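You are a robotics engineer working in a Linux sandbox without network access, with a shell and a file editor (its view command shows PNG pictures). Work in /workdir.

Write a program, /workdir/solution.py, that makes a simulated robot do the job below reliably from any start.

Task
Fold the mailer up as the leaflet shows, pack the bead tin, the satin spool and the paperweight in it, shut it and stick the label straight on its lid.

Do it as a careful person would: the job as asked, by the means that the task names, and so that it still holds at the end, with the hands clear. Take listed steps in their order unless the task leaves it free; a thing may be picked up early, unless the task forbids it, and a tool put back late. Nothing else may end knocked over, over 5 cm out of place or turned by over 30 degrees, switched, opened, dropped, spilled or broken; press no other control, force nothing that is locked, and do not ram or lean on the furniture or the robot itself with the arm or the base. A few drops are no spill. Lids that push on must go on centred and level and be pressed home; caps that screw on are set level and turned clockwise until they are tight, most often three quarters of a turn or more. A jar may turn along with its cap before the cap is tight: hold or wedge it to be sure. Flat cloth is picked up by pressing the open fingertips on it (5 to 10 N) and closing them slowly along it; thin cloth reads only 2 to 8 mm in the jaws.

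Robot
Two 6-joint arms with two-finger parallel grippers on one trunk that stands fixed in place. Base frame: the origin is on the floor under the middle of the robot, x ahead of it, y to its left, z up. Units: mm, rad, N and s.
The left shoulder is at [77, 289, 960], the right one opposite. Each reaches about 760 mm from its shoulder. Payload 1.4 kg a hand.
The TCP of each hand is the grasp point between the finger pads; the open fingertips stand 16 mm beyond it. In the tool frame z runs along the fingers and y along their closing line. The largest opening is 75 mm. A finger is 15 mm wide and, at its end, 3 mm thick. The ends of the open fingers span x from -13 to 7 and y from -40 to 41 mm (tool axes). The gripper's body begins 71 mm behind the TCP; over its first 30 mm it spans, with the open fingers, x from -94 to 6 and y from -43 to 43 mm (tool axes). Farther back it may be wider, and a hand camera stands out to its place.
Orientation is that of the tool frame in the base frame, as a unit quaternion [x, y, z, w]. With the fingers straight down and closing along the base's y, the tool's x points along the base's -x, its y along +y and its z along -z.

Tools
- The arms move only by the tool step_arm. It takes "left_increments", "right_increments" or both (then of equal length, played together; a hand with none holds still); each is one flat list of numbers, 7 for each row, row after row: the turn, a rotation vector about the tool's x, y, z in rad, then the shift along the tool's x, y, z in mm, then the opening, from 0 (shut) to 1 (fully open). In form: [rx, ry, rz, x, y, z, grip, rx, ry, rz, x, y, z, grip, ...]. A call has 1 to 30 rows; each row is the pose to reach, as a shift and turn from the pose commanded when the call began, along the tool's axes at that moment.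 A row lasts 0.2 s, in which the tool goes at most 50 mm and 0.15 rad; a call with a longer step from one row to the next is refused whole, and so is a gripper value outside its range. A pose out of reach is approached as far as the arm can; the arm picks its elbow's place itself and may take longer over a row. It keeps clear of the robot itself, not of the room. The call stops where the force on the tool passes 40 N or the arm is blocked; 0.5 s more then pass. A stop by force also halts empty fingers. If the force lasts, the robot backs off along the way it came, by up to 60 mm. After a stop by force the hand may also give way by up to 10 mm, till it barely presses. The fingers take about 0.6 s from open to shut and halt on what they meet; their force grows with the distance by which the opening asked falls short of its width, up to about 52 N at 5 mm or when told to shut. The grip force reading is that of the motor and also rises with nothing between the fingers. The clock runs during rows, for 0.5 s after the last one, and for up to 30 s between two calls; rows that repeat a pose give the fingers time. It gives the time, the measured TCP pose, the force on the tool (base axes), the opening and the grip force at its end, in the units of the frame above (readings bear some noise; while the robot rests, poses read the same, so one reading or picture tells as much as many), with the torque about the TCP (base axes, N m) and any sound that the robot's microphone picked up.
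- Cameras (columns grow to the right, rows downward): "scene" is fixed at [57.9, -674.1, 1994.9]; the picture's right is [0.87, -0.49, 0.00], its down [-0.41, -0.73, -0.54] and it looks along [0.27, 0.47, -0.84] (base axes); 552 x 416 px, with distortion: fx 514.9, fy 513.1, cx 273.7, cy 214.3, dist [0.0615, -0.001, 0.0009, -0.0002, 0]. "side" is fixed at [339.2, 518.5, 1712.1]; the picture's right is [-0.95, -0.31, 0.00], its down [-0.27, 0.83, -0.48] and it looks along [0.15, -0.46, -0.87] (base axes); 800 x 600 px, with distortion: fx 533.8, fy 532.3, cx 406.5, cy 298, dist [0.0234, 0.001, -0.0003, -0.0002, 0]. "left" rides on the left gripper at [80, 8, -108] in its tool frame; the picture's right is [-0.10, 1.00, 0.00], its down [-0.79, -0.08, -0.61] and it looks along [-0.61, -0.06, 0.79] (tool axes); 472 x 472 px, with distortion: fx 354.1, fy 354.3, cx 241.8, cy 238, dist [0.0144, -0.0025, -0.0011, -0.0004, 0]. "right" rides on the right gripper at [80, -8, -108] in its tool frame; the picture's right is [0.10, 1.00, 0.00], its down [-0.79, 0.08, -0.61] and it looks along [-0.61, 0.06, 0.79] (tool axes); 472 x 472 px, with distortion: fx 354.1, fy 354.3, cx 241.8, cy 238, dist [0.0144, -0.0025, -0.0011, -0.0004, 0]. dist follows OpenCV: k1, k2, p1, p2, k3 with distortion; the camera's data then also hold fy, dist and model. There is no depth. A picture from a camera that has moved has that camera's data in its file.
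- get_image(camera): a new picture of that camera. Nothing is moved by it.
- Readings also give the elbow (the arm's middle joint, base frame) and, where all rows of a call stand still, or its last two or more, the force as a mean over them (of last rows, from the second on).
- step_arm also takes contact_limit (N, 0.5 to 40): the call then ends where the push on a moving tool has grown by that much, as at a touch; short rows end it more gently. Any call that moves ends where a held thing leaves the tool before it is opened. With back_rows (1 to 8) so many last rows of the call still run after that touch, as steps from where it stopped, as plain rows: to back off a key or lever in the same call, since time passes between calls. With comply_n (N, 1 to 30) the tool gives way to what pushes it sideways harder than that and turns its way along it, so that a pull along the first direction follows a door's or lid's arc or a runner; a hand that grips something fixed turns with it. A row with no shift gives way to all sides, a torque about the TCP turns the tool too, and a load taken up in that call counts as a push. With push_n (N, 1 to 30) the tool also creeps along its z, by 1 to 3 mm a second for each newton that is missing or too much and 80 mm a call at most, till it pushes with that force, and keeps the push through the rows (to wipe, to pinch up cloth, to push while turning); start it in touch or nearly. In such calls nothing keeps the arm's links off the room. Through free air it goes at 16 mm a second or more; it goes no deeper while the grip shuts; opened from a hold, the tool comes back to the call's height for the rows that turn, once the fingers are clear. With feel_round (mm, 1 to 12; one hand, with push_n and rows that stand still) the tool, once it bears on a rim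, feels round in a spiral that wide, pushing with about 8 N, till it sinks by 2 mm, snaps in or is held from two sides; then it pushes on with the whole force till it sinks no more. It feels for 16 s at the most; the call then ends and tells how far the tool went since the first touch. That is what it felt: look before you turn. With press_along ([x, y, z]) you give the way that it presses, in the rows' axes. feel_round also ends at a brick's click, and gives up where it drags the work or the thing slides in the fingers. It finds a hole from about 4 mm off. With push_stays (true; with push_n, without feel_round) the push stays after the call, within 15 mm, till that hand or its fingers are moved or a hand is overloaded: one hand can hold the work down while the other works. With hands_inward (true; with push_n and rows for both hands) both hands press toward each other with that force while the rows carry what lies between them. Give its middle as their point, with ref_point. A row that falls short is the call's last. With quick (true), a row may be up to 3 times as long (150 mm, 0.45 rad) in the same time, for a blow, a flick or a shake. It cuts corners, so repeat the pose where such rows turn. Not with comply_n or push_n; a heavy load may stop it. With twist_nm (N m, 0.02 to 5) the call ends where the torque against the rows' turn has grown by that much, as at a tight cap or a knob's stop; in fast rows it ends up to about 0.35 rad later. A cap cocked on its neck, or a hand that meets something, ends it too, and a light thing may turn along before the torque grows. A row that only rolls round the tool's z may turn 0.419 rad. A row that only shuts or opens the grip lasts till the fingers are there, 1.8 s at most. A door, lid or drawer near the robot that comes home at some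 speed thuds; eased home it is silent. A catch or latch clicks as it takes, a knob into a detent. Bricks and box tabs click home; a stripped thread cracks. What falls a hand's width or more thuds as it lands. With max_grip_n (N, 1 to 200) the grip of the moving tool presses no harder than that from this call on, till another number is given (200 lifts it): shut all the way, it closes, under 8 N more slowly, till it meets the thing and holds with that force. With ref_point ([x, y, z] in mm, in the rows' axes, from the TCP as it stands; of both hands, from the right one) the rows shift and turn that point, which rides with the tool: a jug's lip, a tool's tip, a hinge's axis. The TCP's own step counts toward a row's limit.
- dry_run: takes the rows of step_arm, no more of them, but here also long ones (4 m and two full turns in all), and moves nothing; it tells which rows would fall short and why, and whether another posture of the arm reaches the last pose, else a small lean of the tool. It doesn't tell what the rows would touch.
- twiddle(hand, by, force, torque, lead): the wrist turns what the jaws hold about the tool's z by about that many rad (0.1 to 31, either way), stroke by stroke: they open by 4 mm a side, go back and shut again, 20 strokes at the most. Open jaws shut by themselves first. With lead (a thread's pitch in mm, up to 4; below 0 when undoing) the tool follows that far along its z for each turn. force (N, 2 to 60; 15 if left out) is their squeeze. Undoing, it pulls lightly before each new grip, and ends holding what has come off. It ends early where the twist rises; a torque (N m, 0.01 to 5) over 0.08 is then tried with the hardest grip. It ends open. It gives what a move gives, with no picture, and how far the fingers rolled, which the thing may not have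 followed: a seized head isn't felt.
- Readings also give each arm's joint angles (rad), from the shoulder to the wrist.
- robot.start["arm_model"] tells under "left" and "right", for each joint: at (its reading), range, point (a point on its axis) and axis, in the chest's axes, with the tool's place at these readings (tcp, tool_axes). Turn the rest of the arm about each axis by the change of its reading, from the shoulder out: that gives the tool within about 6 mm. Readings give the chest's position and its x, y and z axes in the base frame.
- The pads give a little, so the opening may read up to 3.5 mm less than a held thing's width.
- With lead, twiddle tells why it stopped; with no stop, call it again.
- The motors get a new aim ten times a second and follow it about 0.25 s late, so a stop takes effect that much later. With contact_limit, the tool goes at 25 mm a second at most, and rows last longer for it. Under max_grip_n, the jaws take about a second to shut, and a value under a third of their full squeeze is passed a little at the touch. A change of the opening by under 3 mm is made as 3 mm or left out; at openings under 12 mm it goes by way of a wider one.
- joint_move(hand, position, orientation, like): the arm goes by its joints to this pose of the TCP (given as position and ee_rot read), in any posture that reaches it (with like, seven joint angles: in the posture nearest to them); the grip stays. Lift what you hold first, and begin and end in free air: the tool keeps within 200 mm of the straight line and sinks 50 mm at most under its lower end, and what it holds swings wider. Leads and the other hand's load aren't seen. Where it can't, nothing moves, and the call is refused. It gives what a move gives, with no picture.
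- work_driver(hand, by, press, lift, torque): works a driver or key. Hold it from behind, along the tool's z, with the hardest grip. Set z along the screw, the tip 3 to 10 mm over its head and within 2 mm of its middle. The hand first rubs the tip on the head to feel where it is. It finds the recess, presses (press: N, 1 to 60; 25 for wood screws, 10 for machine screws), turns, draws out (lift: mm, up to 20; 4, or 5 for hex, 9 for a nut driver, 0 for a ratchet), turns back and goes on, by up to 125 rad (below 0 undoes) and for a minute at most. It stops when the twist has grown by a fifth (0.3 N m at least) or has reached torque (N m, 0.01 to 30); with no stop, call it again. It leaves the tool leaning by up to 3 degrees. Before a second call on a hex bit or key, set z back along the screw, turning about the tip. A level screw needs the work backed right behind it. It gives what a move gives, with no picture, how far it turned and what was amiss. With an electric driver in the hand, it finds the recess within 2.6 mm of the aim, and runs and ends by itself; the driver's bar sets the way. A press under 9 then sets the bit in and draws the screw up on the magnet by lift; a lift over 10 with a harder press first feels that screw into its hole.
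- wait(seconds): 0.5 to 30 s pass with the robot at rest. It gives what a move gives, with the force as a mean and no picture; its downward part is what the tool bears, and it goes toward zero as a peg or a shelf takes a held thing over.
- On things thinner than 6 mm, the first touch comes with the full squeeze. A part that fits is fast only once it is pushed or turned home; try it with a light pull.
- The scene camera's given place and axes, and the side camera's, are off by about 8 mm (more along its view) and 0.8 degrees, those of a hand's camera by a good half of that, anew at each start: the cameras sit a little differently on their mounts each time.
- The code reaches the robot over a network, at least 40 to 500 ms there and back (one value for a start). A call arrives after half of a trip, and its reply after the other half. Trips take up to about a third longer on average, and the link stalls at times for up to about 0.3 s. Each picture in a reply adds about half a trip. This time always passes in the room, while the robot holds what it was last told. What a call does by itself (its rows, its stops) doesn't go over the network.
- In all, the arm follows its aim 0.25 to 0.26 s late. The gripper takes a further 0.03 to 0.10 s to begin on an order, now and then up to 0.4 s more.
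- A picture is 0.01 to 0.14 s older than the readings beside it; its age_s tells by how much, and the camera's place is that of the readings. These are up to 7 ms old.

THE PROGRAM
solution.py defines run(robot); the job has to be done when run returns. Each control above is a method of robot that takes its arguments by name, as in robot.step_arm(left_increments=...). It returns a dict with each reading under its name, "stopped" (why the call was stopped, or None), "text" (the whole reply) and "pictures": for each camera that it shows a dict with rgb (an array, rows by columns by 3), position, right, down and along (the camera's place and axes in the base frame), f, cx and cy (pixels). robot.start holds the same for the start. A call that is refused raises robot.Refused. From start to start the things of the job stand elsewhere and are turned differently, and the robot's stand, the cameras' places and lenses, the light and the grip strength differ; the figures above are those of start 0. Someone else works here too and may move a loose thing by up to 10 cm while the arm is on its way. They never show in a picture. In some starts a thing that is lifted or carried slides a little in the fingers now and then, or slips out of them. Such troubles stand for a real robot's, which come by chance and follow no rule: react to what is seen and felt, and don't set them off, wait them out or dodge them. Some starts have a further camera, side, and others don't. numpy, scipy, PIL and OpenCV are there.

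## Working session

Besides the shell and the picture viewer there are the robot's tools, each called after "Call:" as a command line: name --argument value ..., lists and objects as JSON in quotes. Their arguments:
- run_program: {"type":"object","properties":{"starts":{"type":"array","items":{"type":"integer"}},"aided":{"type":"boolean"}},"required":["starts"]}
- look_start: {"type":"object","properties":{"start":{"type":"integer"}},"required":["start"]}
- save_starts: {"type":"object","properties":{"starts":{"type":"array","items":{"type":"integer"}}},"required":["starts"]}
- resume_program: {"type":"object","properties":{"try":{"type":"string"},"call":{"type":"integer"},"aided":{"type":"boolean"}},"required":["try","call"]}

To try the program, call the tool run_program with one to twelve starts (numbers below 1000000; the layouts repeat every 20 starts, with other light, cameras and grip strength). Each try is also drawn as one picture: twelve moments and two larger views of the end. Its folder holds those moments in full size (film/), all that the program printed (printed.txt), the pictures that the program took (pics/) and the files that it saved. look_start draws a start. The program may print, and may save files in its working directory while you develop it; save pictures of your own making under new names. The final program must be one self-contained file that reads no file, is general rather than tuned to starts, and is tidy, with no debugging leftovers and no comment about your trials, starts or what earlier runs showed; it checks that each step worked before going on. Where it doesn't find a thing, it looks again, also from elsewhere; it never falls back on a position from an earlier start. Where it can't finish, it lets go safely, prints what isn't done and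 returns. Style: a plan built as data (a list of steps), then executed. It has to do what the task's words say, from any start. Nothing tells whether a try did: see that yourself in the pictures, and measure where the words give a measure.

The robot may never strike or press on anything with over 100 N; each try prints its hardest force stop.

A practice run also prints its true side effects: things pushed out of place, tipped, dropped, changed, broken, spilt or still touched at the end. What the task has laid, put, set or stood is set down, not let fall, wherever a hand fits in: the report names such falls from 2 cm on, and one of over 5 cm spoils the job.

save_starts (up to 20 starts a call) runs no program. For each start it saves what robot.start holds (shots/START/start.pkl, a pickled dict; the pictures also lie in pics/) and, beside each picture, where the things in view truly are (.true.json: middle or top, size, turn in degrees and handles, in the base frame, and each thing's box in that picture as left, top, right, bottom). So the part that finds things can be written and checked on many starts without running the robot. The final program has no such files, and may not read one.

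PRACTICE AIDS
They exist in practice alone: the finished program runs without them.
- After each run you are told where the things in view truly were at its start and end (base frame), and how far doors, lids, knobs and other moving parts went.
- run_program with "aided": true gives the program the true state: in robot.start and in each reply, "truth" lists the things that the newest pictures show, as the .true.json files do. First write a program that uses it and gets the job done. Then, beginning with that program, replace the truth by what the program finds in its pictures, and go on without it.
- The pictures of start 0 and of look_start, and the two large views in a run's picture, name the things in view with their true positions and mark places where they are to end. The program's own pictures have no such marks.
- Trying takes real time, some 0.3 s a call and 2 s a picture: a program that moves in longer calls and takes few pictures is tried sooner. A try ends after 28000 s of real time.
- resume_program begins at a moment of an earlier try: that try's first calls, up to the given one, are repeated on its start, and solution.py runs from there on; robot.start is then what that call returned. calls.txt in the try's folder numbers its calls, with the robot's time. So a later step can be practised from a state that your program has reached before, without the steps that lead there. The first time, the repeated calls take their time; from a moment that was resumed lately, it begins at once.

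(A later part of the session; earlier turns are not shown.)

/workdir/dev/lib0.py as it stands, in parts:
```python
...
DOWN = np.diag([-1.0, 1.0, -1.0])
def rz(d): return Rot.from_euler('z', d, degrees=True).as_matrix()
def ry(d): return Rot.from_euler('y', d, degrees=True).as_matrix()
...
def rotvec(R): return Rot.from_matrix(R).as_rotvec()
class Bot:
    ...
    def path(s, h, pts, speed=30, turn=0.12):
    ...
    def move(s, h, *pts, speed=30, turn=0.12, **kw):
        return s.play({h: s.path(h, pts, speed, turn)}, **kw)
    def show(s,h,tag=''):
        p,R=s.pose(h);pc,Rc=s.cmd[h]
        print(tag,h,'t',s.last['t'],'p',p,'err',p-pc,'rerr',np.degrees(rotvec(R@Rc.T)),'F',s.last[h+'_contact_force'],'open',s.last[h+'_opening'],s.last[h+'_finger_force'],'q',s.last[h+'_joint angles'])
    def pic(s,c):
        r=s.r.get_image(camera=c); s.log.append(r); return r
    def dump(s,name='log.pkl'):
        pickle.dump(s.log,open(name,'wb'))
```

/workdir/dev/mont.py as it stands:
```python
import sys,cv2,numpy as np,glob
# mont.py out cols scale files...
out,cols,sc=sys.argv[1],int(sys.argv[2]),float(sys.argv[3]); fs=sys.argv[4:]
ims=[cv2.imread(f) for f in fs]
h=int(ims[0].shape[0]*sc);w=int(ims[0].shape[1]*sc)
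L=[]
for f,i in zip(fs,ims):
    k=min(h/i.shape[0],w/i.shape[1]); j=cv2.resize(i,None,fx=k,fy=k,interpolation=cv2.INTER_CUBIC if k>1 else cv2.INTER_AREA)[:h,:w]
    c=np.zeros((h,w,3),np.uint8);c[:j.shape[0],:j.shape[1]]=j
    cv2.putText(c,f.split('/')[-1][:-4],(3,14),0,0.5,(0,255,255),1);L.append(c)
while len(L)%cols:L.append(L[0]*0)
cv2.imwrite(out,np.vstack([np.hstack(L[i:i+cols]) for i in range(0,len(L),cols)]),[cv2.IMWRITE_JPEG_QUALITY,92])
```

View /workdir/v/m.jpg

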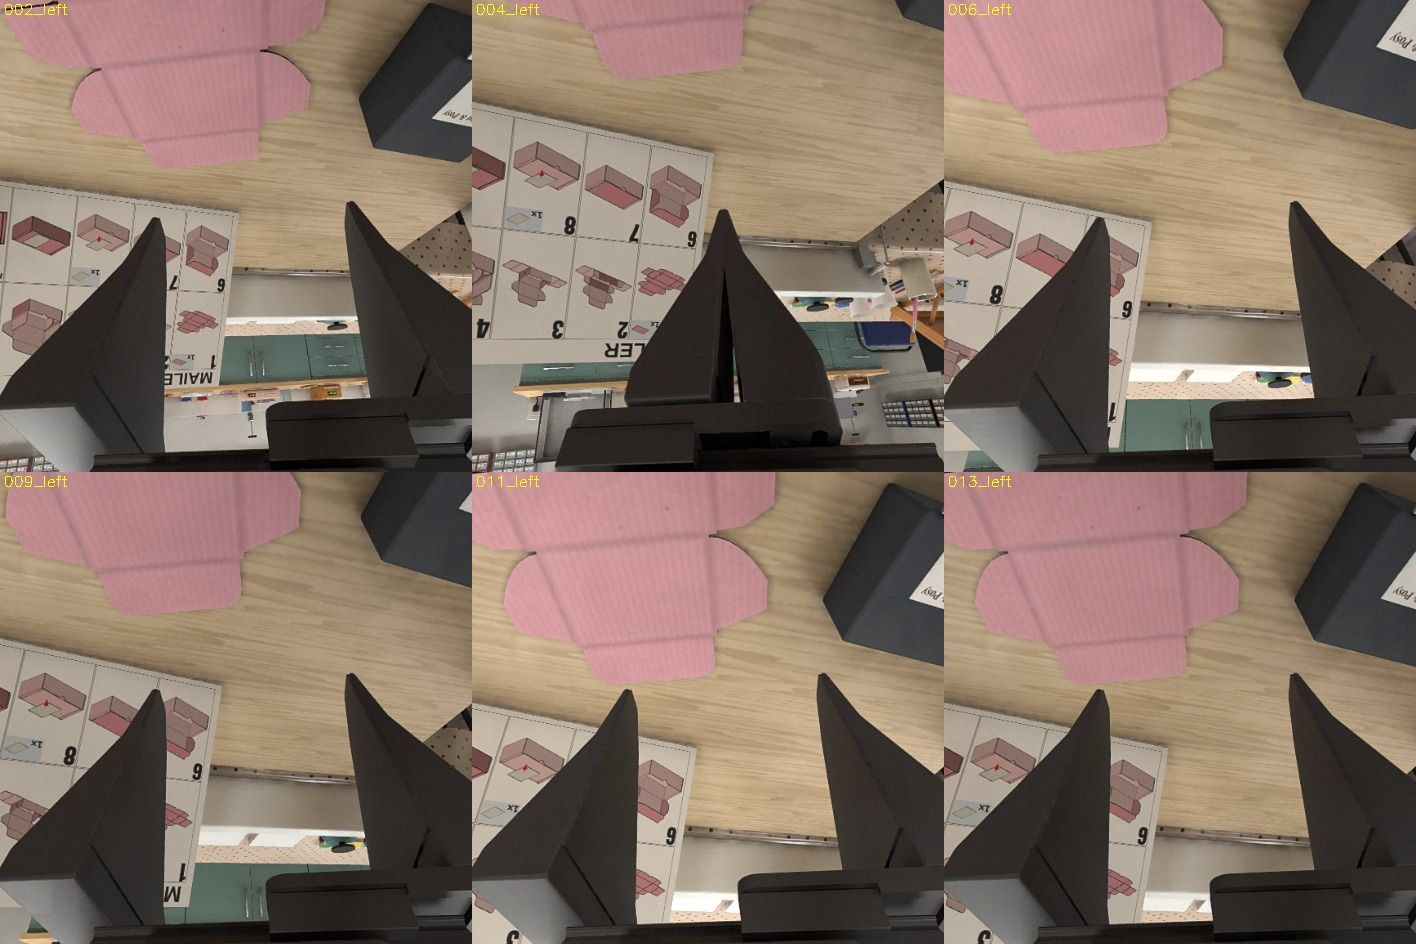

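```bash
cd /workdir; cat > dev/kin.py <<'E'
import numpy as np
from scipy.spatial.transform import Rotation as Rot
def axis_turn(a,t):
    K=np.array([[0,-a[2],a[1]],[a[2],0,-a[0]],[-a[1],a[0],0]])
    return np.eye(3)+np.sin(t)*K+(1-np.cos(t))*K@K
class Kin:
    def __init__(s,start,h):
        m=start['arm_model'][h]; idx=[i for i,a in enumerate(m['axis']) if np.any(a)]
        C=np.array(start['chest axes']).T; c=np.array(start['chest position'])
        s.idx=idx; s.at=np.array(m['at'])[idx]; s.lim=np.array(m['range'])[idx]
        s.pt=np.array(m['point'])[idx]@C.T+c; s.ax=np.array(m['axis'])[idx]@C.T; s.ax/=np.linalg.norm(s.ax,axis=1)[:,None]
        s.p=C@m['tcp']+c; s.R=Rot.from_matrix(C@np.array(m['tool_axes']).T).as_matrix()
    def fk(s,q,full=False):
        R=np.eye(3);t=np.zeros(3);P=[];A=[]
        for a,p,d in zip(s.ax,s.pt,q-s.at):
            P.append(R@p+t);A.append(R@a)
            Q=axis_turn(a,d); t=t+R@(p-Q@p); R=R@Q
        p=R@s.p+t
        return (p,R@s.R,np.array(P),np.array(A)) if full else (p,R@s.R)
    def ik(s,p,R,q=None,it=60):
        q=(s.at if q is None else q).copy()
        for _ in range(it):
            pp,RR,P,A=s.fk(q,True)
            e=np.r_[(p-pp)/200,Rot.from_matrix(R@RR.T).as_rotvec()]
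            n=np.linalg.norm(e)
            if n<1e-4: break
            J=np.vstack([np.cross(A,pp-P).T/200,A.T])
            d=np.linalg.solve(J.T@J+(1e-4+0.05*n)*np.eye(6),J.T@e)
            q=q+d*min(1,0.4/np.abs(d).max())
        return q,n
    def margin(s,q): return np.minimum(q-s.lim[:,0],s.lim[:,1]-q)
E
cat > t1.py <<'E'
import sys;sys.path.insert(0,'dev')
from kin import *;from lib0 import *
L=pickle.load(open('runs/002_start0/log.pkl','rb'))
k=Kin(L[0],'left')
for r in L:
    if 't' in r:
        q=np.array(r['left_joint angles'])[k.idx];p,R=k.fk(q)
        print(p-r['left_position'],np.degrees(rotvec(R@Rot.from_quat(r['left_ee_rot']).as_matrix().T)))
np.set_printoptions(precision=2)
for h in('left','right'):
    k=Kin(L[0],h)
    p,R,P,A=k.fk(np.array([0,0,np.pi/2,np.pi/2,np.pi/2,0]),True);print(p,R,P,A,sep='\n')
k=Kin(L[0],'left')
for z in (750,820,900):
  for tilt in (-45,-20,0,20,45):
    print(z,tilt,end=': ')
    for x in range(100,900,50):
        q,n=k.ik(np.array([x,300,z]),ry(tilt)@DOWN)
        print(f'{x}:{k.margin(q).min():.2f}' if n<1e-3 and k.margin(q).min()>0 else '   --   ',end=' ')
    print()
E
python3 t1.py
```

```text
[0.2 0.2 0.4] [ 0.1 -0.  -0. ]
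[-0.1 -0.3 -0.3] [0. 0. 0.]
[ 0.4  0.4 -0. ] [0.  0.  0.1]
[0.  0.5 0.1] [ 0.1 -0.1  0. ]
[-0.   0.7 -0.2] [0.  0.  0.1]
[-0.2 -0.6 -0.1] [0.  0.1 0.1]
[-0.  -0.1  0.2] [-0.1 -0.   0.1]
[ 0.2 -0.2  0. ] [-0.  -0.1 -0. ]
[ 0.1 -0.1  0. ] [ 0. -0.  0.]
[-0.2 -0.2 -0.2] [-0.  0. -0.]
[ 280.94  299.96 1043.78]
[[-1.  0. -0.]
 [ 0.  1. -0.]
 [ 0. -0. -1.]]
[[  60.    300.    919.2 ]
 [  79.95  299.98  960.1 ]
 [  79.99  299.92 1224.12]
 [ 325.01  300.02 1284.14]
 [ 364.44  299.99 1210.08]
 [ 324.96  300.02 1174.83]]
[[ 0.  0. -1.]
 [-0.  1.  0.]
 [-0.  1. -0.]
 [-0.  1.  0.]
 [ 1.  0. -0.]
 [ 0.  0.  1.]]
[ 280.99 -299.98 1043.77]
[[-1. -0.  0.]
 [-0.  1.  0.]
 [-0.  0. -1.]]
[[  60.   -300.    919.2 ]
 [  80.   -299.97  960.1 ]
 [  80.02 -299.94 1224.06]
 [ 324.96 -299.98 1284.12]
 [ 364.49 -300.02 1210.06]
 [ 324.98 -300.   1174.82]]
[[ 0.  0.  1.]
 [ 0.  1.  0.]
 [ 0.  1.  0.]
 [ 0.  1. -0.]
 [-1. -0. -0.]
 [ 0.  0. -1.]]
750 -45:    --       --       --       --       --    350:0.19 400:0.39 450:0.60 500:0.82 550:1.07 600:1.18 650:1.04 700:0.83    --       --       --    
750 -20:    --       --    200:0.00 250:0.19 300:0.39 350:0.60 400:0.82 450:1.06 500:1.24 550:1.08 600:0.88    --       --       --       --       --    
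750 0:    --    150:0.13 200:0.33 250:0.54 300:0.75 350:0.99 400:0.93 450:0.79 500:0.60 550:0.22    --       --       --       --       --       --    
750 20: 100:0.23 150:0.44 200:0.65 250:0.85 300:0.72 350:0.58 400:0.41 450:0.16    --       --       --       --       --       --       --       --    
750 45: 100:0.61 150:0.71 200:0.55 250:0.38 300:0.20    --       --       --       --       --       --       --       --       --       --       --    
820 -45:    --       --       --       --    300:0.07 350:0.24 400:0.43 450:0.63 500:0.85 550:1.09 600:1.35 650:1.18 700:0.90    --       --       --    
820 -20: 100:0.07 150:0.08 200:0.17 250:0.32 300:0.49 350:0.68 400:0.90 450:1.12 500:1.02 550:0.88 600:0.68    --       --       --       --       --    
820 0: 100:0.14 150:0.27 200:0.43 250:0.62 300:0.83 350:0.80 400:0.71 450:0.58 500:0.41    --       --       --       --       --       --       --    
820 20: 100:0.30 150:0.49 200:0.67 250:0.60 300:0.50 350:0.38 400:0.23    --       --       --       --       --       --       --       --       --    
820 45: 100:0.56 150:0.48 200:0.35 250:0.21 300:0.06    --       --       --       --       --       --       --       --       --       --       --    
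900 -45:    --       --    200:0.19 250:0.24 300:0.31 350:0.44 400:0.59 450:0.78 500:0.98 550:1.22 600:1.32 650:1.18 700:0.69    --       --       --    
900 -20: 100:0.14 150:0.40 200:0.46 250:0.56 300:0.70 350:0.87 400:0.88 450:0.83 500:0.75 550:0.61 600:0.32    --       --       --       --       --    
900 0: 100:0.23 150:0.39 200:0.50 250:0.54 300:0.54 350:0.50 400:0.43 450:0.31 500:0.11    --       --       --       --       --       --       --    
900 20: 100:0.25 150:0.31 200:0.32 250:0.29 300:0.22 350:0.12    --       --       --       --       --       --       --       --       --       --    
900 45: 100:0.22 150:0.16 200:0.08    --       --       --       --       --       --       --       --       --       --       --       --       --    
```

```bash
cd /workdir; cat > dev/cam.py <<'E'
import numpy as np,cv2,json
class Cam:
    def __init__(s,d):
        s.p=np.array(d['position'],float); R=np.array([d['right'],d['down'],d['along']],float).T
        u,_,v=np.linalg.svd(R); s.R=u@v
        s.K=np.array([[d['f'],0,d['cx']],[0,d.get('fy',d['f']),d['cy']],[0,0,1]]); s.D=np.array(d.get('dist',[0]*5),float)
        s.rgb=d.get('rgb')
    def proj(s,X):
        X=np.asarray(X,float); c=(X.reshape(-1,3)-s.p)@s.R; x=c[:,:2]/np.maximum(c[:,2:],1e-3)
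        r2=(x**2).sum(1); k1,k2,p1,p2,k3=s.D; r2c=np.minimum(r2,3)
        g=1+k1*r2c+k2*r2c**2
        u=x[:,0]*g+2*p1*x[:,0]*x[:,1]+p2*(r2+2*x[:,0]**2); v=x[:,1]*g+p1*(r2+2*x[:,1]**2)+2*p2*x[:,0]*x[:,1]
        return np.c_[u*s.K[0,0]+s.K[0,2],v*s.K[1,1]+s.K[1,2]].reshape(X.shape[:-1]+(2,))
    def ray(s,uv):
        x=cv2.undistortPoints(np.asarray(uv,float).reshape(-1,1,2),s.K,s.D).reshape(-1,2)
        d=np.c_[x,np.ones(len(x))]@s.R.T; return d/np.linalg.norm(d,axis=1)[:,None]
    def onz(s,uv,z):
        d=s.ray(uv); return s.p+d*((z-s.p[2])/d[:,2:])
def load(png):
    d=json.load(open(png[:-4]+'.json')); d['rgb']=cv2.imread(png)[...,::-1].copy(); return Cam(d)
def tri(cs,uvs):
    A=np.zeros((3,3));b=np.zeros(3)
    for c,uv in zip(cs,uvs):
        d=c.ray(uv)[0];M=np.eye(3)-np.outer(d,d);A+=M;b+=M@c.p
    return np.linalg.solve(A,b)
E
cat > t1.py <<'E'
import sys;sys.path.insert(0,'dev')
from cam import *
np.set_printoptions(precision=1,suppress=True)
a=load('shots/0/pics/000_side.png');b=load('shots/0/pics/000_scene.png')
for u,v in [((100,256),(389,52)),((247,89),(467,160)),((230,356),(334,125)),((334,203),(406,227))]:
    print(tri([a,b],[u,v]))
print(a.onz([(577,141),(470,599),(281,75),(0,548)],740))
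E
python3 t1.py
```

```text
[948.5 215.4 991.1]
[ 885.5 -203.3  993.5]
[795.8 235.2 742.8]
[ 753.7 -190.3  736.2]
[[ 237.4 -546.8  740. ]
 [ 242.1  493.4  740. ]
 [1034.6 -545.8  740. ]
 [ 991.   652.2  740. ]]
```

```bash
cd /workdir; cat > dev/e1.py <<'E'
def run(robot):
    b=Bot(robot)
    R=rz(-8)@ry(-60)@DOWN
    b.move('left',([500,130,1000],R,0)); b.show('left')
    for p in ([720,150,1040],[720,0,1040],[700,-90,1030],[660,-60,930],[660,40,930],[660,150,930]):
        b.move('left',(p,R,0)); b.show('left')
        b.pic('left')
    b.move('left',([450,130,960],ry(-20)@DOWN,0)); b.show('left')
    b.pic('left')
    b.move('left',([330,375,900],DOWN,0)); b.show('left')
    b.pic('left')
    b.move('left',([360,375,830],ry(-30)@DOWN,1)); b.show('left')
    b.pic('left')
    b.move('left',([360,375,900],ry(-30)@DOWN,1),([430,290,900],rz(60)@ry(-20)@DOWN,0),([430,290,830],rz(60)@ry(-20)@DOWN,0)); b.show('left')
    b.pic('left')
    b.dump()
E
cat dev/lib0.py dev/e1.py > solution.py
```

```text
(no output)
```

Call:
run_program --starts '[0]'

```text
start 0: the program ran to its end; ended at 23 s after 21 calls; force stops 0; side effects: none; picture: runs/003_start0/film.png
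truly, at the start (base frame, mm): mailer middle [403.0, 73.0, 741.0], turned -71.0 degrees; bead tin middle [478.0, -280.0, 758.0], turned -98.0 degrees; mailer inside top [407.0, 75.0, 743.0], turned -71.0 degrees; satin spool middle [392.0, -260.0, 758.0], turned -98.0 degrees; paperweight middle [565.0, -287.0, 758.0], turned -92.0 degrees; label middle [434.0, 377.0, 815.0], turned -93.0 degrees; mailer left front ear middle [289.0, 150.0, 741.0], turned to -0.0 degrees (shut 90.0, open 0.0); mailer front wall middle [322.0, 46.0, 741.0], turned to 0.0 degrees (shut 90.0, open 0.0); mailer left outer wall middle [365.0, 187.0, 741.0], turned to -0.0 degrees (shut 90.0, open 0.0); mailer left wall top middle [354.0, 220.0, 741.0], turned to 0.0 degrees (shut 90.0, open 0.0); mailer left inner wall middle [343.0, 253.0, 741.0], turned to 0.0 degrees (shut 90.0, open 0.0); mailer left back ear middle [448.0, 203.0, 741.0], turned to 0.0 degrees (shut 90.0, open 0.0); mailer back wall middle [484.0, 101.0, 741.0], turned to -0.0 degrees (shut 90.0, open 0.0); mailer right front ear middle [358.0, -56.0, 741.0], turned to -0.0 degrees (shut 90.0, open 0.0); mailer right outer wall middle [441.0, -40.0, 741.0], turned to -0.0 degrees (shut 90.0, open 0.0); mailer right wall top middle [452.0, -73.0, 741.0], turned to 0.0 degrees (shut 90.0, open 0.0)
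truly, at the end (base frame, mm): mailer middle [403.0, 73.0, 741.0], turned -71.0 degrees; bead tin middle [478.0, -280.0, 758.0], turned -98.0 degrees; mailer inside top [407.0, 75.0, 743.0], turned -71.0 degrees; satin spool middle [392.0, -260.0, 758.0], turned -98.0 degrees; paperweight middle [565.0, -287.0, 758.0], turned -92.0 degrees; label middle [434.0, 377.0, 815.0], turned -93.0 degrees; label feeder middle [472.0, 375.0, 777.0], turned -93.0 degrees; mailer left inner wall middle [343.0, 253.0, 741.0], turned to 0.0 degrees (shut 90.0, open 0.0); mailer left wall top middle [354.0, 220.0, 741.0], turned to 0.0 degrees (shut 90.0, open 0.0); mailer left back ear middle [448.0, 203.0, 741.0], turned to 0.0 degrees (shut 90.0, open 0.0); mailer left lid wing middle [532.0, 222.0, 741.0], turned to 0.0 degrees (shut 90.0, open 0.0); mailer left outer wall middle [365.0, 187.0, 741.0], turned to -0.0 degrees (shut 90.0, open 0.0); mailer left front ear middle [289.0, 150.0, 741.0], turned to -0.0 degrees (shut 90.0, open 0.0); mailer lid middle [564.0, 127.0, 741.0], turned to -0.0 degrees (shut 90.0, open 0.0); mailer back wall middle [484.0, 101.0, 741.0], turned to -0.0 degrees (shut 90.0, open 0.0); order picking board middle [478.0, -275.0, 744.0], turned -98.0 degrees
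truly, parts that move: mailer left front ear turns from 90 (shut) to 0 (open) degrees: -0 at the start, -0 to -0 on the way, -0 at the end; mailer front wall turns from 90 (shut) to 0 (open) degrees: 0 at the start, 0 to 0 on the way, 0 at the end; mailer left outer wall turns from 90 (shut) to 0 (open) degrees: -0 at the start, -0 to -0 on the way, -0 at the end; mailer left wall top turns from 90 (shut) to 0 (open) degrees: 0 at the start, 0 to 0 on the way, 0 at the end; mailer left inner wall turns from 90 (shut) to 0 (open) degrees: 0 at the start, 0 to 0 on the way, 0 at the end; mailer left back ear turns from 90 (shut) to 0 (open) degrees: 0 at the start, 0 to 0 on the way, 0 at the end; mailer back wall turns from 90 (shut) to 0 (open) degrees: -0 at the start, -0 to -0 on the way, -0 at the end; mailer right front ear turns from 90 (shut) to 0 (open) degrees: -0 at the start, -0 to -0 on the way, -0 at the end
 left t 2.5 p [ 499.7  127.4 1003.5] err [-0.3 -2.6  3.5] rerr [-0.2 -0.  -0.1] F [4.6, -2.1, 2.1] open 0.0 38.8 q [0.452, 0.099, 0.0, 1.951, 0.065, 1.836, 0.162]
 left t 4.8 p [ 707.2  148.4 1037. ] err [-12.8  -1.6  -3. ] rerr [ 0.1 -0.   0.2] F [-2.7, 0.6, 0.5] open 0.0 38.5 q [0.251, 1.08, 0.0, 0.276, 0.742, 1.674, 0.058]
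 left t 5.8 p [ 705.5  142.4 1038.8] err [-14.5 142.4  -1.2] rerr [ 0.2 -0.3  0.3] F [0.3, 0.0, 0.1] open 0.0 39.0 q [0.264, 1.089, 0.0, 0.253, 0.752, 1.682, 0.061]
 left t 7.1 p [ 691.1   84.3 1034.8] err [ -8.9 174.3   4.8] rerr [-0.  -0.9 -0.3] F [-0.4, -0.6, 0.9] open 0.0 38.7 q [0.372, 1.094, 0.0, 0.264, 0.731, 1.768, 0.11]
 left t 8.8 p [652.2 112.  925.8] err [ -7.8 172.   -4.2] rerr [ 0.2 -0.1  0.2] F [9.9, -3.5, -1.0] open 0.0 38.4 q [0.349, 0.73, 0.0, 1.374, 0.0, 1.754, 0.105]
 left t 10.3 p [652.7 213.9 924.7] err [ -7.3 173.9  -5.3] rerr [ 0.  -0.   0.2] F [3.9, -0.7, -0.1] open 0.0 38.9 q [0.147, 0.635, 0.0, 1.538, -0.08, 1.58, 0.005]
 left t 11.8 p [651.3 323.  924.7] err [ -8.7 173.   -5.3] rerr [-0.1 -0.1  0.3] F [-0.3, 0.0, -1.9] open 0.0 38.3 q [-0.084, 0.62, 0.0, 1.564, -0.079, 1.379, -0.11]
 left t 14.2 p [443.3 305.5 954.9] err [ -6.7 175.5  -5.1] rerr [ 0.1 -0.1 -0.3] F [3.0, -0.1, -0.4] open 0.0 39.3 q [-0.014, 0.269, 0.0, 1.618, 0.902, 1.566, -0.021]
 left t 16.9 p [323.2 548.9 897.4] err [ -6.8 173.9  -2.6] rerr [-0.1 -0.9  0.3] F [3.7, 2.3, 0.4] open 0.0 38.7 q [-0.686, 0.499, 0.0, 1.525, 1.107, 1.559, -0.681]
 left t 18.7 p [354.7 548.9 826.3] err [ -5.3 173.9  -3.7] rerr [-0.1 -0.3 -0.3] F [5.2, 4.5, -0.6] open 74.9 0.1 q [-0.787, 0.38, 0.0, 2.042, 0.33, 1.203, -0.717]
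 left t 22.4 p [424.2 463.6 830.8] err [ -5.8 173.6   0.8] rerr [-0.2 -0.8 -0. ] F [0.9, 2.2, 1.3] open 0.0 40.4 q [-0.401, 0.48, 0.0, 1.833, 0.534, 1.77, 0.616]
```

```bash
cd /workdir; python3 dev/mont.py v/m.jpg 3 1 $(ls runs/003_start0/pics/*_left.png | tail -n +2 | head -12)
```

```text
(no output)
```

View /workdir/v/m.jpg

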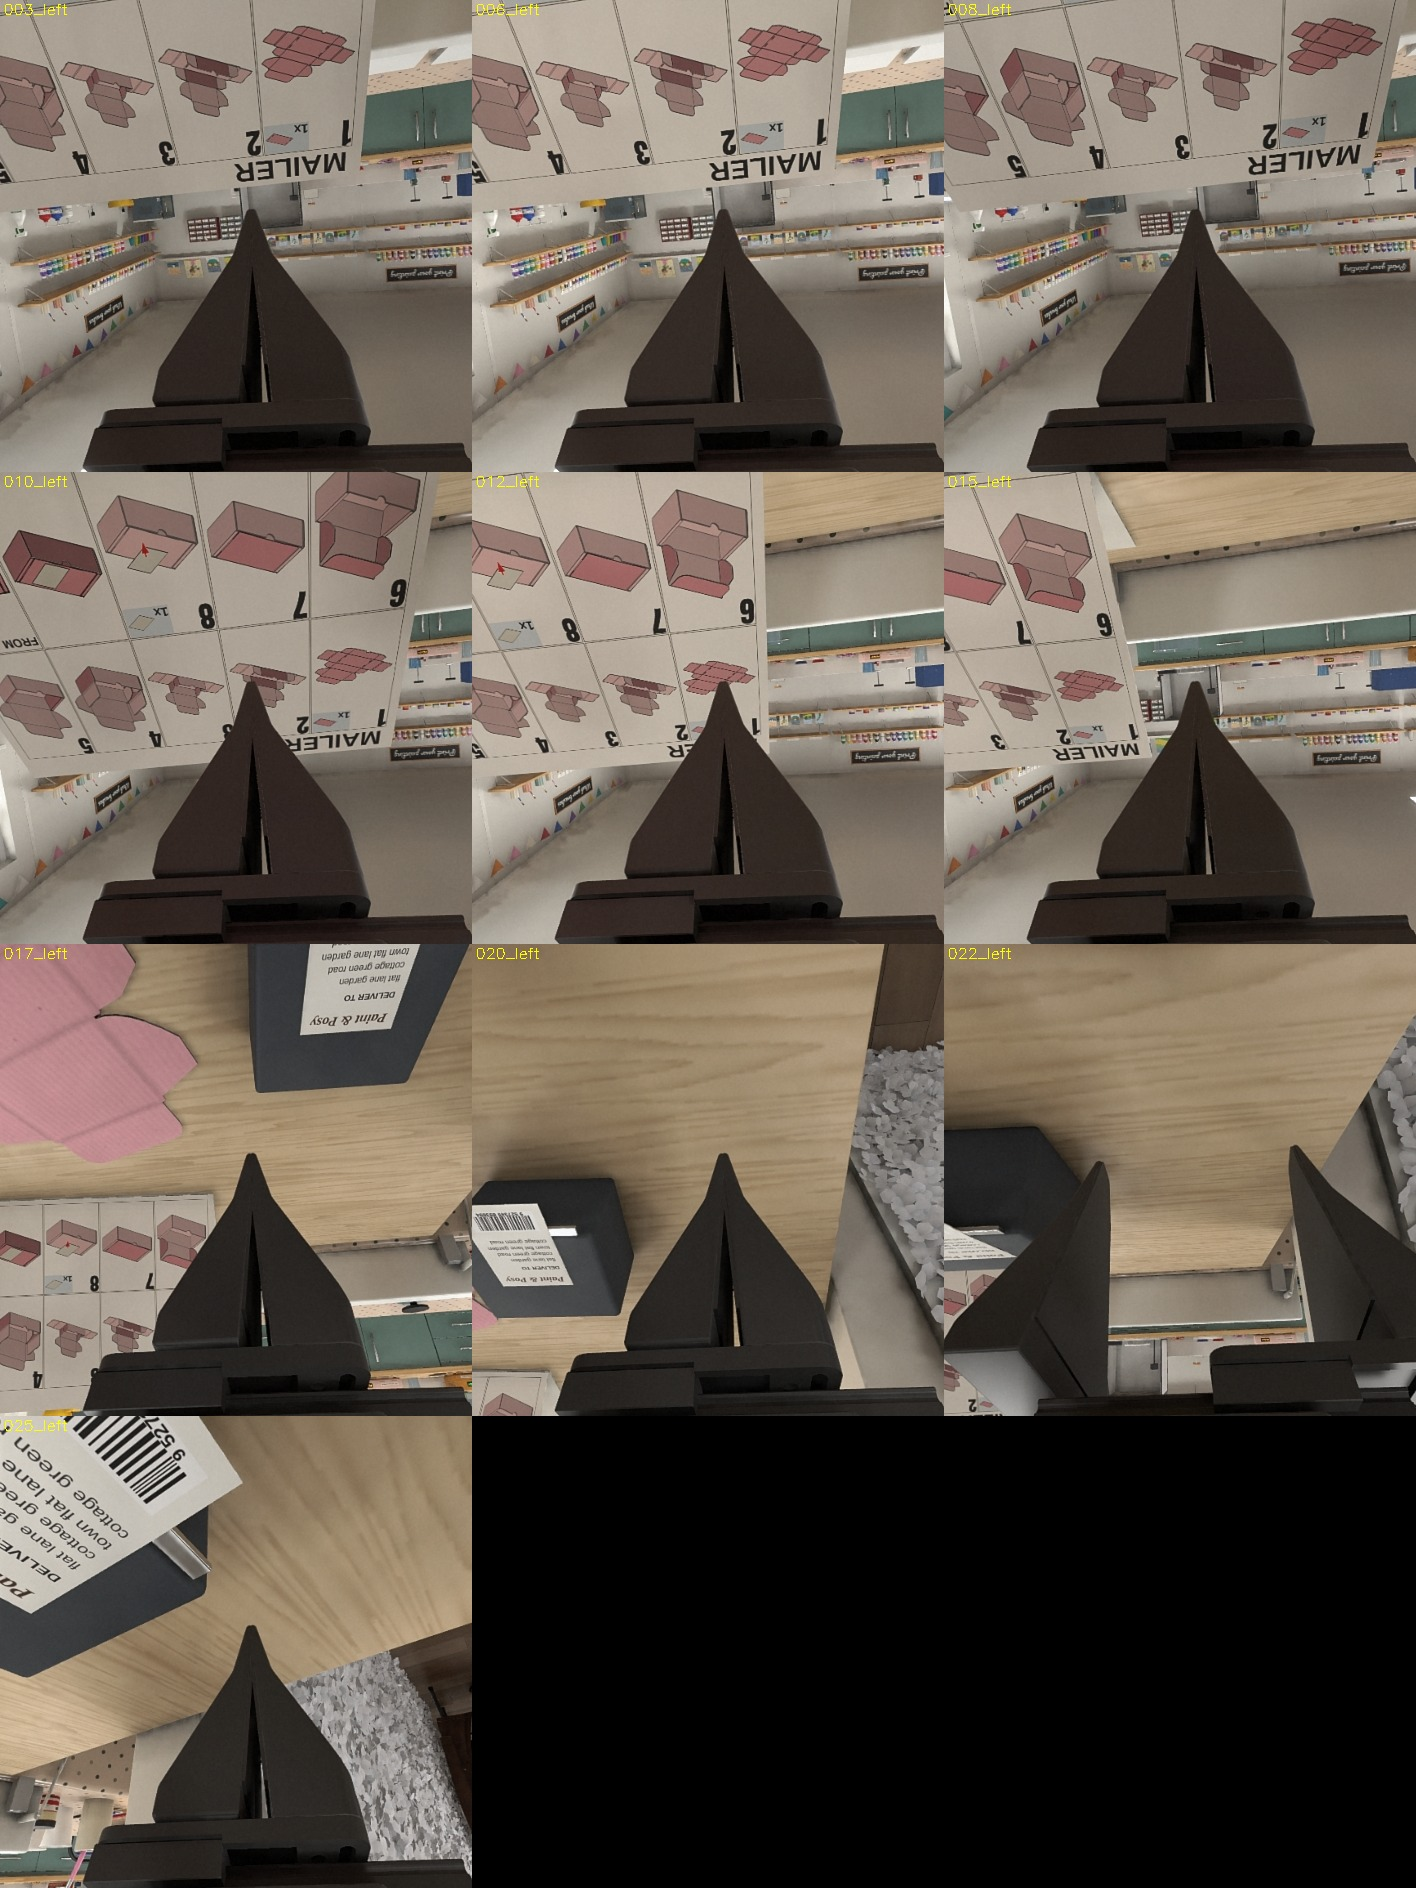

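```bash
cd /workdir; python3 -c "
import cv2,numpy as np
a=cv2.imread('runs/003_start0/pics/008_left.png')[:200][::-1,::-1];b=cv2.imread('runs/003_start0/pics/010_left.png')[:280][::-1,::-1]
cv2.imwrite('v/m.jpg',cv2.resize(np.vstack([a,b]),None,fx=3,fy=3,interpolation=cv2.INTER_CUBIC))
"
```

```text
(no output)
```

View /workdir/v/m.jpg

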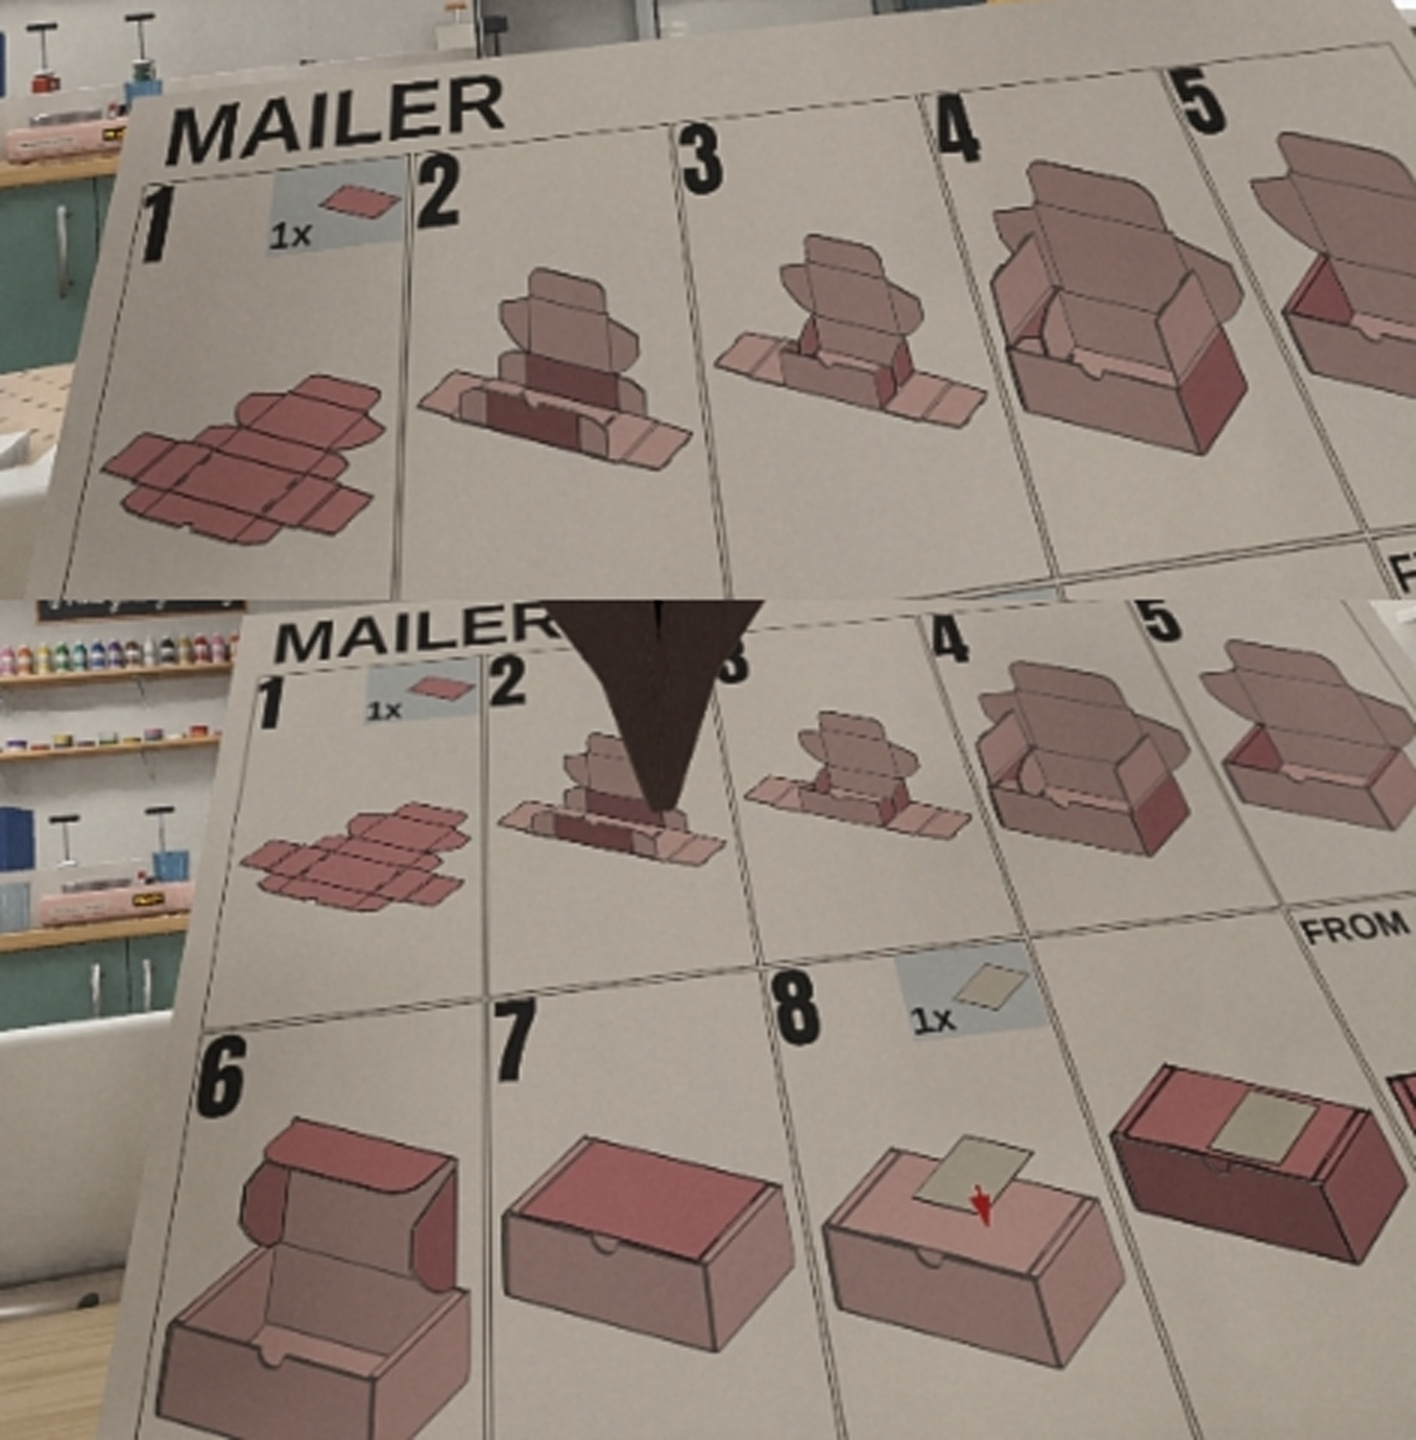

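```bash
cd /workdir; cat > t1.py <<'E'
import sys;sys.path.insert(0,'dev')
from kin import *;from lib0 import *
L=pickle.load(open('shots/1/start.pkl','rb'))
K={h:Kin(L,h) for h in('left','right')}
def chk(h,p,R):
    q,n=K[h].ik(np.array(p,float),R);print(h,p,round(n,4),np.round(K[h].margin(q).min(),2),np.round(q,2).tolist())
# start 1: mailer (327,89) yaw -9
for p,R in [((300,200,900),ry(15)@DOWN),((300,89,900),ry(15)@DOWN),((420,89,900),ry(0)@DOWN),((420,200,860),ry(0)@DOWN),((520,150,860),ry(-10)@DOWN),((370,260,850),ry(15)@DOWN),((370,180,830),ry(15)@DOWN)]: chk('left',p,R)
for p,R in [((300,-20,900),ry(15)@DOWN),((370,-60,850),ry(10)@DOWN),((480,-30,860),ry(-10)@DOWN)]: chk('right',p,R)
chk('left',(400,150,950),rz(0)@DOWN);chk('right',(400,-50,980),rz(90)@ry(-45)@DOWN)
chk('left',(400,150,950),rz(-90)@DOWN);chk('left',(400,150,950),rz(90)@DOWN)
E
python3 t1.py
cat > dev/e1.py <<'E'
def run(robot):
    b=Bot(robot)
    b.move('right',([300,-300,950],DOWN,0))
    for p,R in [((300,200,900),ry(15)@DOWN),((300,110,900),ry(15)@DOWN),((420,110,900),ry(0)@DOWN),((420,200,860),ry(0)@DOWN),((520,170,860),ry(-10)@DOWN),((370,260,850),ry(15)@DOWN),((370,180,830),ry(15)@DOWN),((300,180,800),ry(15)@DOWN),((400,180,800),ry(5)@DOWN),((500,150,800),ry(0)@DOWN)]:
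        b.move('left',(p,R,0)); b.show('left'); b.pic('left')
    b.move('left',([400,250,950],DOWN,0))
    for p,R in [((300,-20,900),ry(15)@DOWN),((370,-60,850),ry(10)@DOWN),((480,-30,860),ry(-10)@DOWN)]:
        b.move('right',(p,R,0)); b.show('right'); b.pic('right')
    b.move('right',([400,-90,980],rz(90)@ry(-40)@DOWN,0)); b.show('right')
    for R,g in ((DOWN,0),(DOWN,1),(rz(-90)@DOWN,1),(rz(-90)@DOWN,0),(rz(-45)@DOWN,0),(rz(90)@DOWN,0),(rz(90)@DOWN,1)):
        b.move('left',([400,130,900],R,g),(None,),(None,),(None,)); b.show('left'); b.pic('right')
    b.dump()
E
cat dev/lib0.py dev/e1.py > solution.py
```

```text
left (300, 200, 900) 0.0 0.29 [0.3, 0.39, 1.76, 1.25, 1.49, 0.29]
left (300, 89, 900) 0.0 0.23 [0.57, 0.56, 1.5, 1.3, 1.43, 0.56]
left (420, 89, 900) 0.0 0.24 [0.48, 0.77, 1.08, 1.29, 1.57, 0.48]
left (420, 200, 860) 0.0 0.5 [0.24, 0.63, 1.48, 1.03, 1.57, 0.24]
left (520, 150, 860) 0.0001 0.42 [0.31, 0.94, 0.92, 1.12, 1.62, 0.3]
left (370, 260, 850) 0.0 0.34 [0.1, 0.67, 1.54, 1.2, 1.54, 0.1]
left (370, 180, 830) 0.0 0.37 [0.29, 0.75, 1.47, 1.17, 1.5, 0.28]
right (300, -20, 900) 0.0001 0.15 [0.71, 0.72, 1.23, 1.39, 1.4, 0.69]
right (370, -60, 850) 0.0 0.28 [0.56, 0.84, 1.2, 1.25, 1.48, 0.55]
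right (480, -30, 860) 0.0 0.3 [0.56, 1.05, 0.71, 1.23, 1.66, 0.55]
left (400, 150, 950) 0.0 0.18 [0.37, 0.56, 1.23, 1.36, 1.57, 0.37]
right (400, -50, 980) 0.0 0.68 [0.45, 0.29, 1.58, 0.86, 0.88, -0.97]
left (400, 150, 950) 0.0 0.23 [0.52, 0.47, 1.36, 1.31, 1.57, -1.05]
left (400, 150, 950) 0.0 0.19 [0.3, 0.33, 1.56, 1.25, 1.57, 1.87]
```

Call:
run_program --starts '[1]' --aided true

```text
start 1: the program ran to its end; ended at 63 s after 43 calls; force stops 0; side effects: none; picture: runs/004_start1/film.png
truly, at the start (base frame, mm): mailer middle [327.0, 89.0, 741.0], turned -99.0 degrees; bead tin middle [379.0, -203.0, 758.0], turned -76.0 degrees; mailer inside top [331.0, 89.0, 743.0], turned -99.0 degrees; satin spool middle [291.0, -215.0, 758.0], turned -76.0 degrees; paperweight middle [463.0, -178.0, 758.0], turned -70.0 degrees; label middle [277.0, 418.0, 815.0], turned -96.0 degrees; mailer right inner wall middle [298.0, -98.0, 741.0], turned to 0.0 degrees (shut 90.0, open 0.0); mailer right wall top middle [304.0, -64.0, 741.0], turned to 0.0 degrees (shut 90.0, open 0.0); mailer front wall middle [242.0, 102.0, 741.0], turned to 0.0 degrees (shut 90.0, open 0.0); mailer left outer wall middle [345.0, 208.0, 741.0], turned to -0.0 degrees (shut 90.0, open 0.0); mailer left front ear middle [260.0, 210.0, 741.0], turned to -0.0 degrees (shut 90.0, open 0.0); mailer right outer wall middle [309.0, -29.0, 741.0], turned to -0.0 degrees (shut 90.0, open 0.0); order picking board middle [378.0, -198.0, 744.0], turned -76.0 degrees; mailer back wall middle [411.0, 77.0, 741.0], turned to -0.0 degrees (shut 90.0, open 0.0); mailer left wall top middle [350.0, 243.0, 741.0], turned to 0.0 degrees (shut 90.0, open 0.0); mailer right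 back ear middle [394.0, -31.0, 741.0], turned to 0.0 degrees (shut 90.0, open 0.0)
truly, at the end (base frame, mm): mailer middle [327.0, 89.0, 741.0], turned -99.0 degrees; bead tin middle [379.0, -203.0, 758.0], turned -76.0 degrees; mailer inside top [331.0, 89.0, 743.0], turned -99.0 degrees; satin spool middle [291.0, -215.0, 758.0], turned -76.0 degrees; paperweight middle [463.0, -178.0, 758.0], turned -70.0 degrees; label middle [277.0, 418.0, 815.0], turned -96.0 degrees; mailer left back ear middle [426.0, 184.0, 741.0], turned to 0.0 degrees (shut 90.0, open 0.0); mailer back wall middle [411.0, 77.0, 741.0], turned to -0.0 degrees (shut 90.0, open 0.0); mailer left outer wall middle [345.0, 208.0, 741.0], turned to -0.0 degrees (shut 90.0, open 0.0); mailer left lid wing middle [509.0, 163.0, 741.0], turned to 0.0 degrees (shut 90.0, open 0.0); mailer lid middle [494.0, 64.0, 741.0], turned to -0.0 degrees (shut 90.0, open 0.0); mailer left wall top middle [350.0, 243.0, 741.0], turned to 0.0 degrees (shut 90.0, open 0.0); mailer left inner wall middle [355.0, 276.0, 741.0], turned to 0.0 degrees (shut 90.0, open 0.0); mailer left front ear middle [260.0, 210.0, 741.0], turned to -0.0 degrees (shut 90.0, open 0.0); mailer front wall middle [242.0, 102.0, 741.0], turned to 0.0 degrees (shut 90.0, open 0.0); mailer right back ear middle [394.0, -31.0, 741.0], turned to 0.0 degrees (shut 90.0, open 0.0)
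truly, parts that move: mailer right inner wall turns from 90 (shut) to 0 (open) degrees: 0 at the start, 0 to 0 on the way, 0 at the end; mailer right wall top turns from 90 (shut) to 0 (open) degrees: 0 at the start, 0 to 0 on the way, 0 at the end; mailer front wall turns from 90 (shut) to 0 (open) degrees: 0 at the start, 0 to 0 on the way, 0 at the end; mailer left outer wall turns from 90 (shut) to 0 (open) degrees: -0 at the start, -0 to -0 on the way, -0 at the end; mailer left front ear turns from 90 (shut) to 0 (open) degrees: -0 at the start, -0 to -0 on the way, -0 at the end; mailer right outer wall turns from 90 (shut) to 0 (open) degrees: -0 at the start, -0 to -0 on the way, -0 at the end; mailer back wall turns from 90 (shut) to 0 (open) degrees: -0 at the start, -0 to -0 on the way, -0 at the end; mailer left wall top turns from 90 (shut) to 0 (open) degrees: 0 at the start, 0 to 0 on the way, 0 at the end
F [8.0, -0.2, 0.3] open 0.0 38.1 q [0.103, 0.679, 0.0, 1.525, 1.199, 1.552, 0.099]
 left t 17.4 p [371.9 182.6 830.9] err [1.9 2.6 0.9] rerr [ 0.3 -0.1 -0.3] F [-7.5, 1.4, 0.4] open 0.0 37.9 q [0.29, 0.757, 0.0, 1.459, 1.176, 1.503, 0.278]
 left t 19.4 p [302.5 182.4 800.7] err [2.5 2.4 0.7] rerr [ 0.4  0.4 -0.2] F [5.4, 0.3, -1.5] open 0.0 38.2 q [0.347, 0.606, 0.0, 1.873, 0.918, 1.487, 0.333]
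 left t 21.6 p [400.1 179.5 800.5] err [ 0.1 -0.5  0.5] rerr [-0.5 -0.2  0. ] F [-6.2, 1.2, 1.0] open 0.0 38.3 q [0.291, 0.742, 0.0, 1.557, 0.92, 1.541, 0.291]
 left t 23.8 p [498.9 151.4 800.9] err [-1.1  1.4  0.9] rerr [-0.3 -0.3  0.2] F [-2.8, 2.0, -0.7] open 0.0 38.6 q [0.297, 1.093, 0.0, 0.876, 1.166, 1.567, 0.3]
 right t 29.4 p [301.2 -21.8 902.1] err [ 1.2 -1.8  2.1] rerr [ 0.2 -0.5  0.3] F [-5.6, -5.3, -1.4] open 0.0 43.1 q [0.709, 0.712, 0.0, 1.237, 1.384, 1.407, 0.688]
 right t 31.5 p [368.5 -61.  851.6] err [-1.5 -1.   1.6] rerr [ 0.3  0.1 -0. ] F [-2.5, -0.6, 0.6] open 0.0 43.0 q [0.559, 0.827, 0.0, 1.215, 1.246, 1.473, 0.552]
 right t 33.7 p [479.3 -30.7 860. ] err [-0.7 -0.7  0. ] rerr [ 0.1  0.2 -0.2] F [-11.5, -7.1, -2.3] open 0.0 43.1 q [0.553, 1.042, 0.0, 0.724, 1.227, 1.658, 0.552]
 right t 37.8 p [399.6 -90.1 975.3] err [-0.4 -0.1 -4.7] rerr [-0.3  0.6 -0.3] F [-6.1, -0.5, -3.7] open 0.0 43.4 q [0.384, 0.284, 0.0, 1.571, 0.99, 0.934, -1.08]
 left t 40.3 p [397.9 130.3 902.1] err [-2.1  0.3  2.1] rerr [-0.2  0.2  0.1] F [-2.3, 1.0, -0.7] open 0.0 38.7 q [0.417, 0.597, 0.0, 1.356, 1.189, 1.567, 0.417]
 left t 42.9 p [398.7 130.  901.5] err [-1.3  0.   1.5] rerr [-0.1  0.3  0.1] F [-0.1, -0.3, 0.2] open 74.5 0.1 q [0.417, 0.604, 0.0, 1.349, 1.192, 1.567, 0.419]
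 left t 47.6 p [400.3 132.9 897.7] err [ 0.3  2.9 -2.3] rerr [0.3 0.6 0.5] F [2.2, -0.8, -0.2] open 74.5 0.0 q [0.555, 0.541, 0.0, 1.463, 1.15, 1.569, -1.007]
 left t 50.2 p [399.9 131.5 897.6] err [-0.1  1.5 -2.4] rerr [ 0.1  0.4 -0. ] F [1.7, -2.2, 0.4] open 0.0 43.0 q [0.559, 0.536, 0.0, 1.47, 1.141, 1.569, -1.012]
 left t 53.6 p [400.1 128.8 901.1] err [ 0.1 -1.2  1.1] rerr [-0.2 -0.2 -0.4] F [0.0, -0.1, 0.2] open 0.0 42.6 q [0.499, 0.613, 0.0, 1.335, 1.19, 1.571, -0.291]
 left t 59.5 p [399.3 131.  899.1] err [-0.7  1.  -0.9] rerr [ 0.1  0.2 -0.2] F [1.3, -0.3, -0.1] open 0.0 43.7 q [0.353, 0.384, 0.0, 1.689, 1.072, 1.571, 1.92]
 left t 62.2 p [399.8 131.  898.7] err [-0.2  1.  -1.3] rerr [ 0.   0.  -0.1] F [1.3, 0.8, -0.6] open 75.0 0.1 q [0.353, 0.384, 0.0, 1.691, 1.068, 1.571, 1.922]
```

```bash
cd /workdir; d=$(ls -d runs/* | tail -1); python3 dev/mont.py v/m.jpg 5 0.7 $(ls $d/pics/*_{left,right}.png | grep -v 000_)
```

```text
(no output)
```

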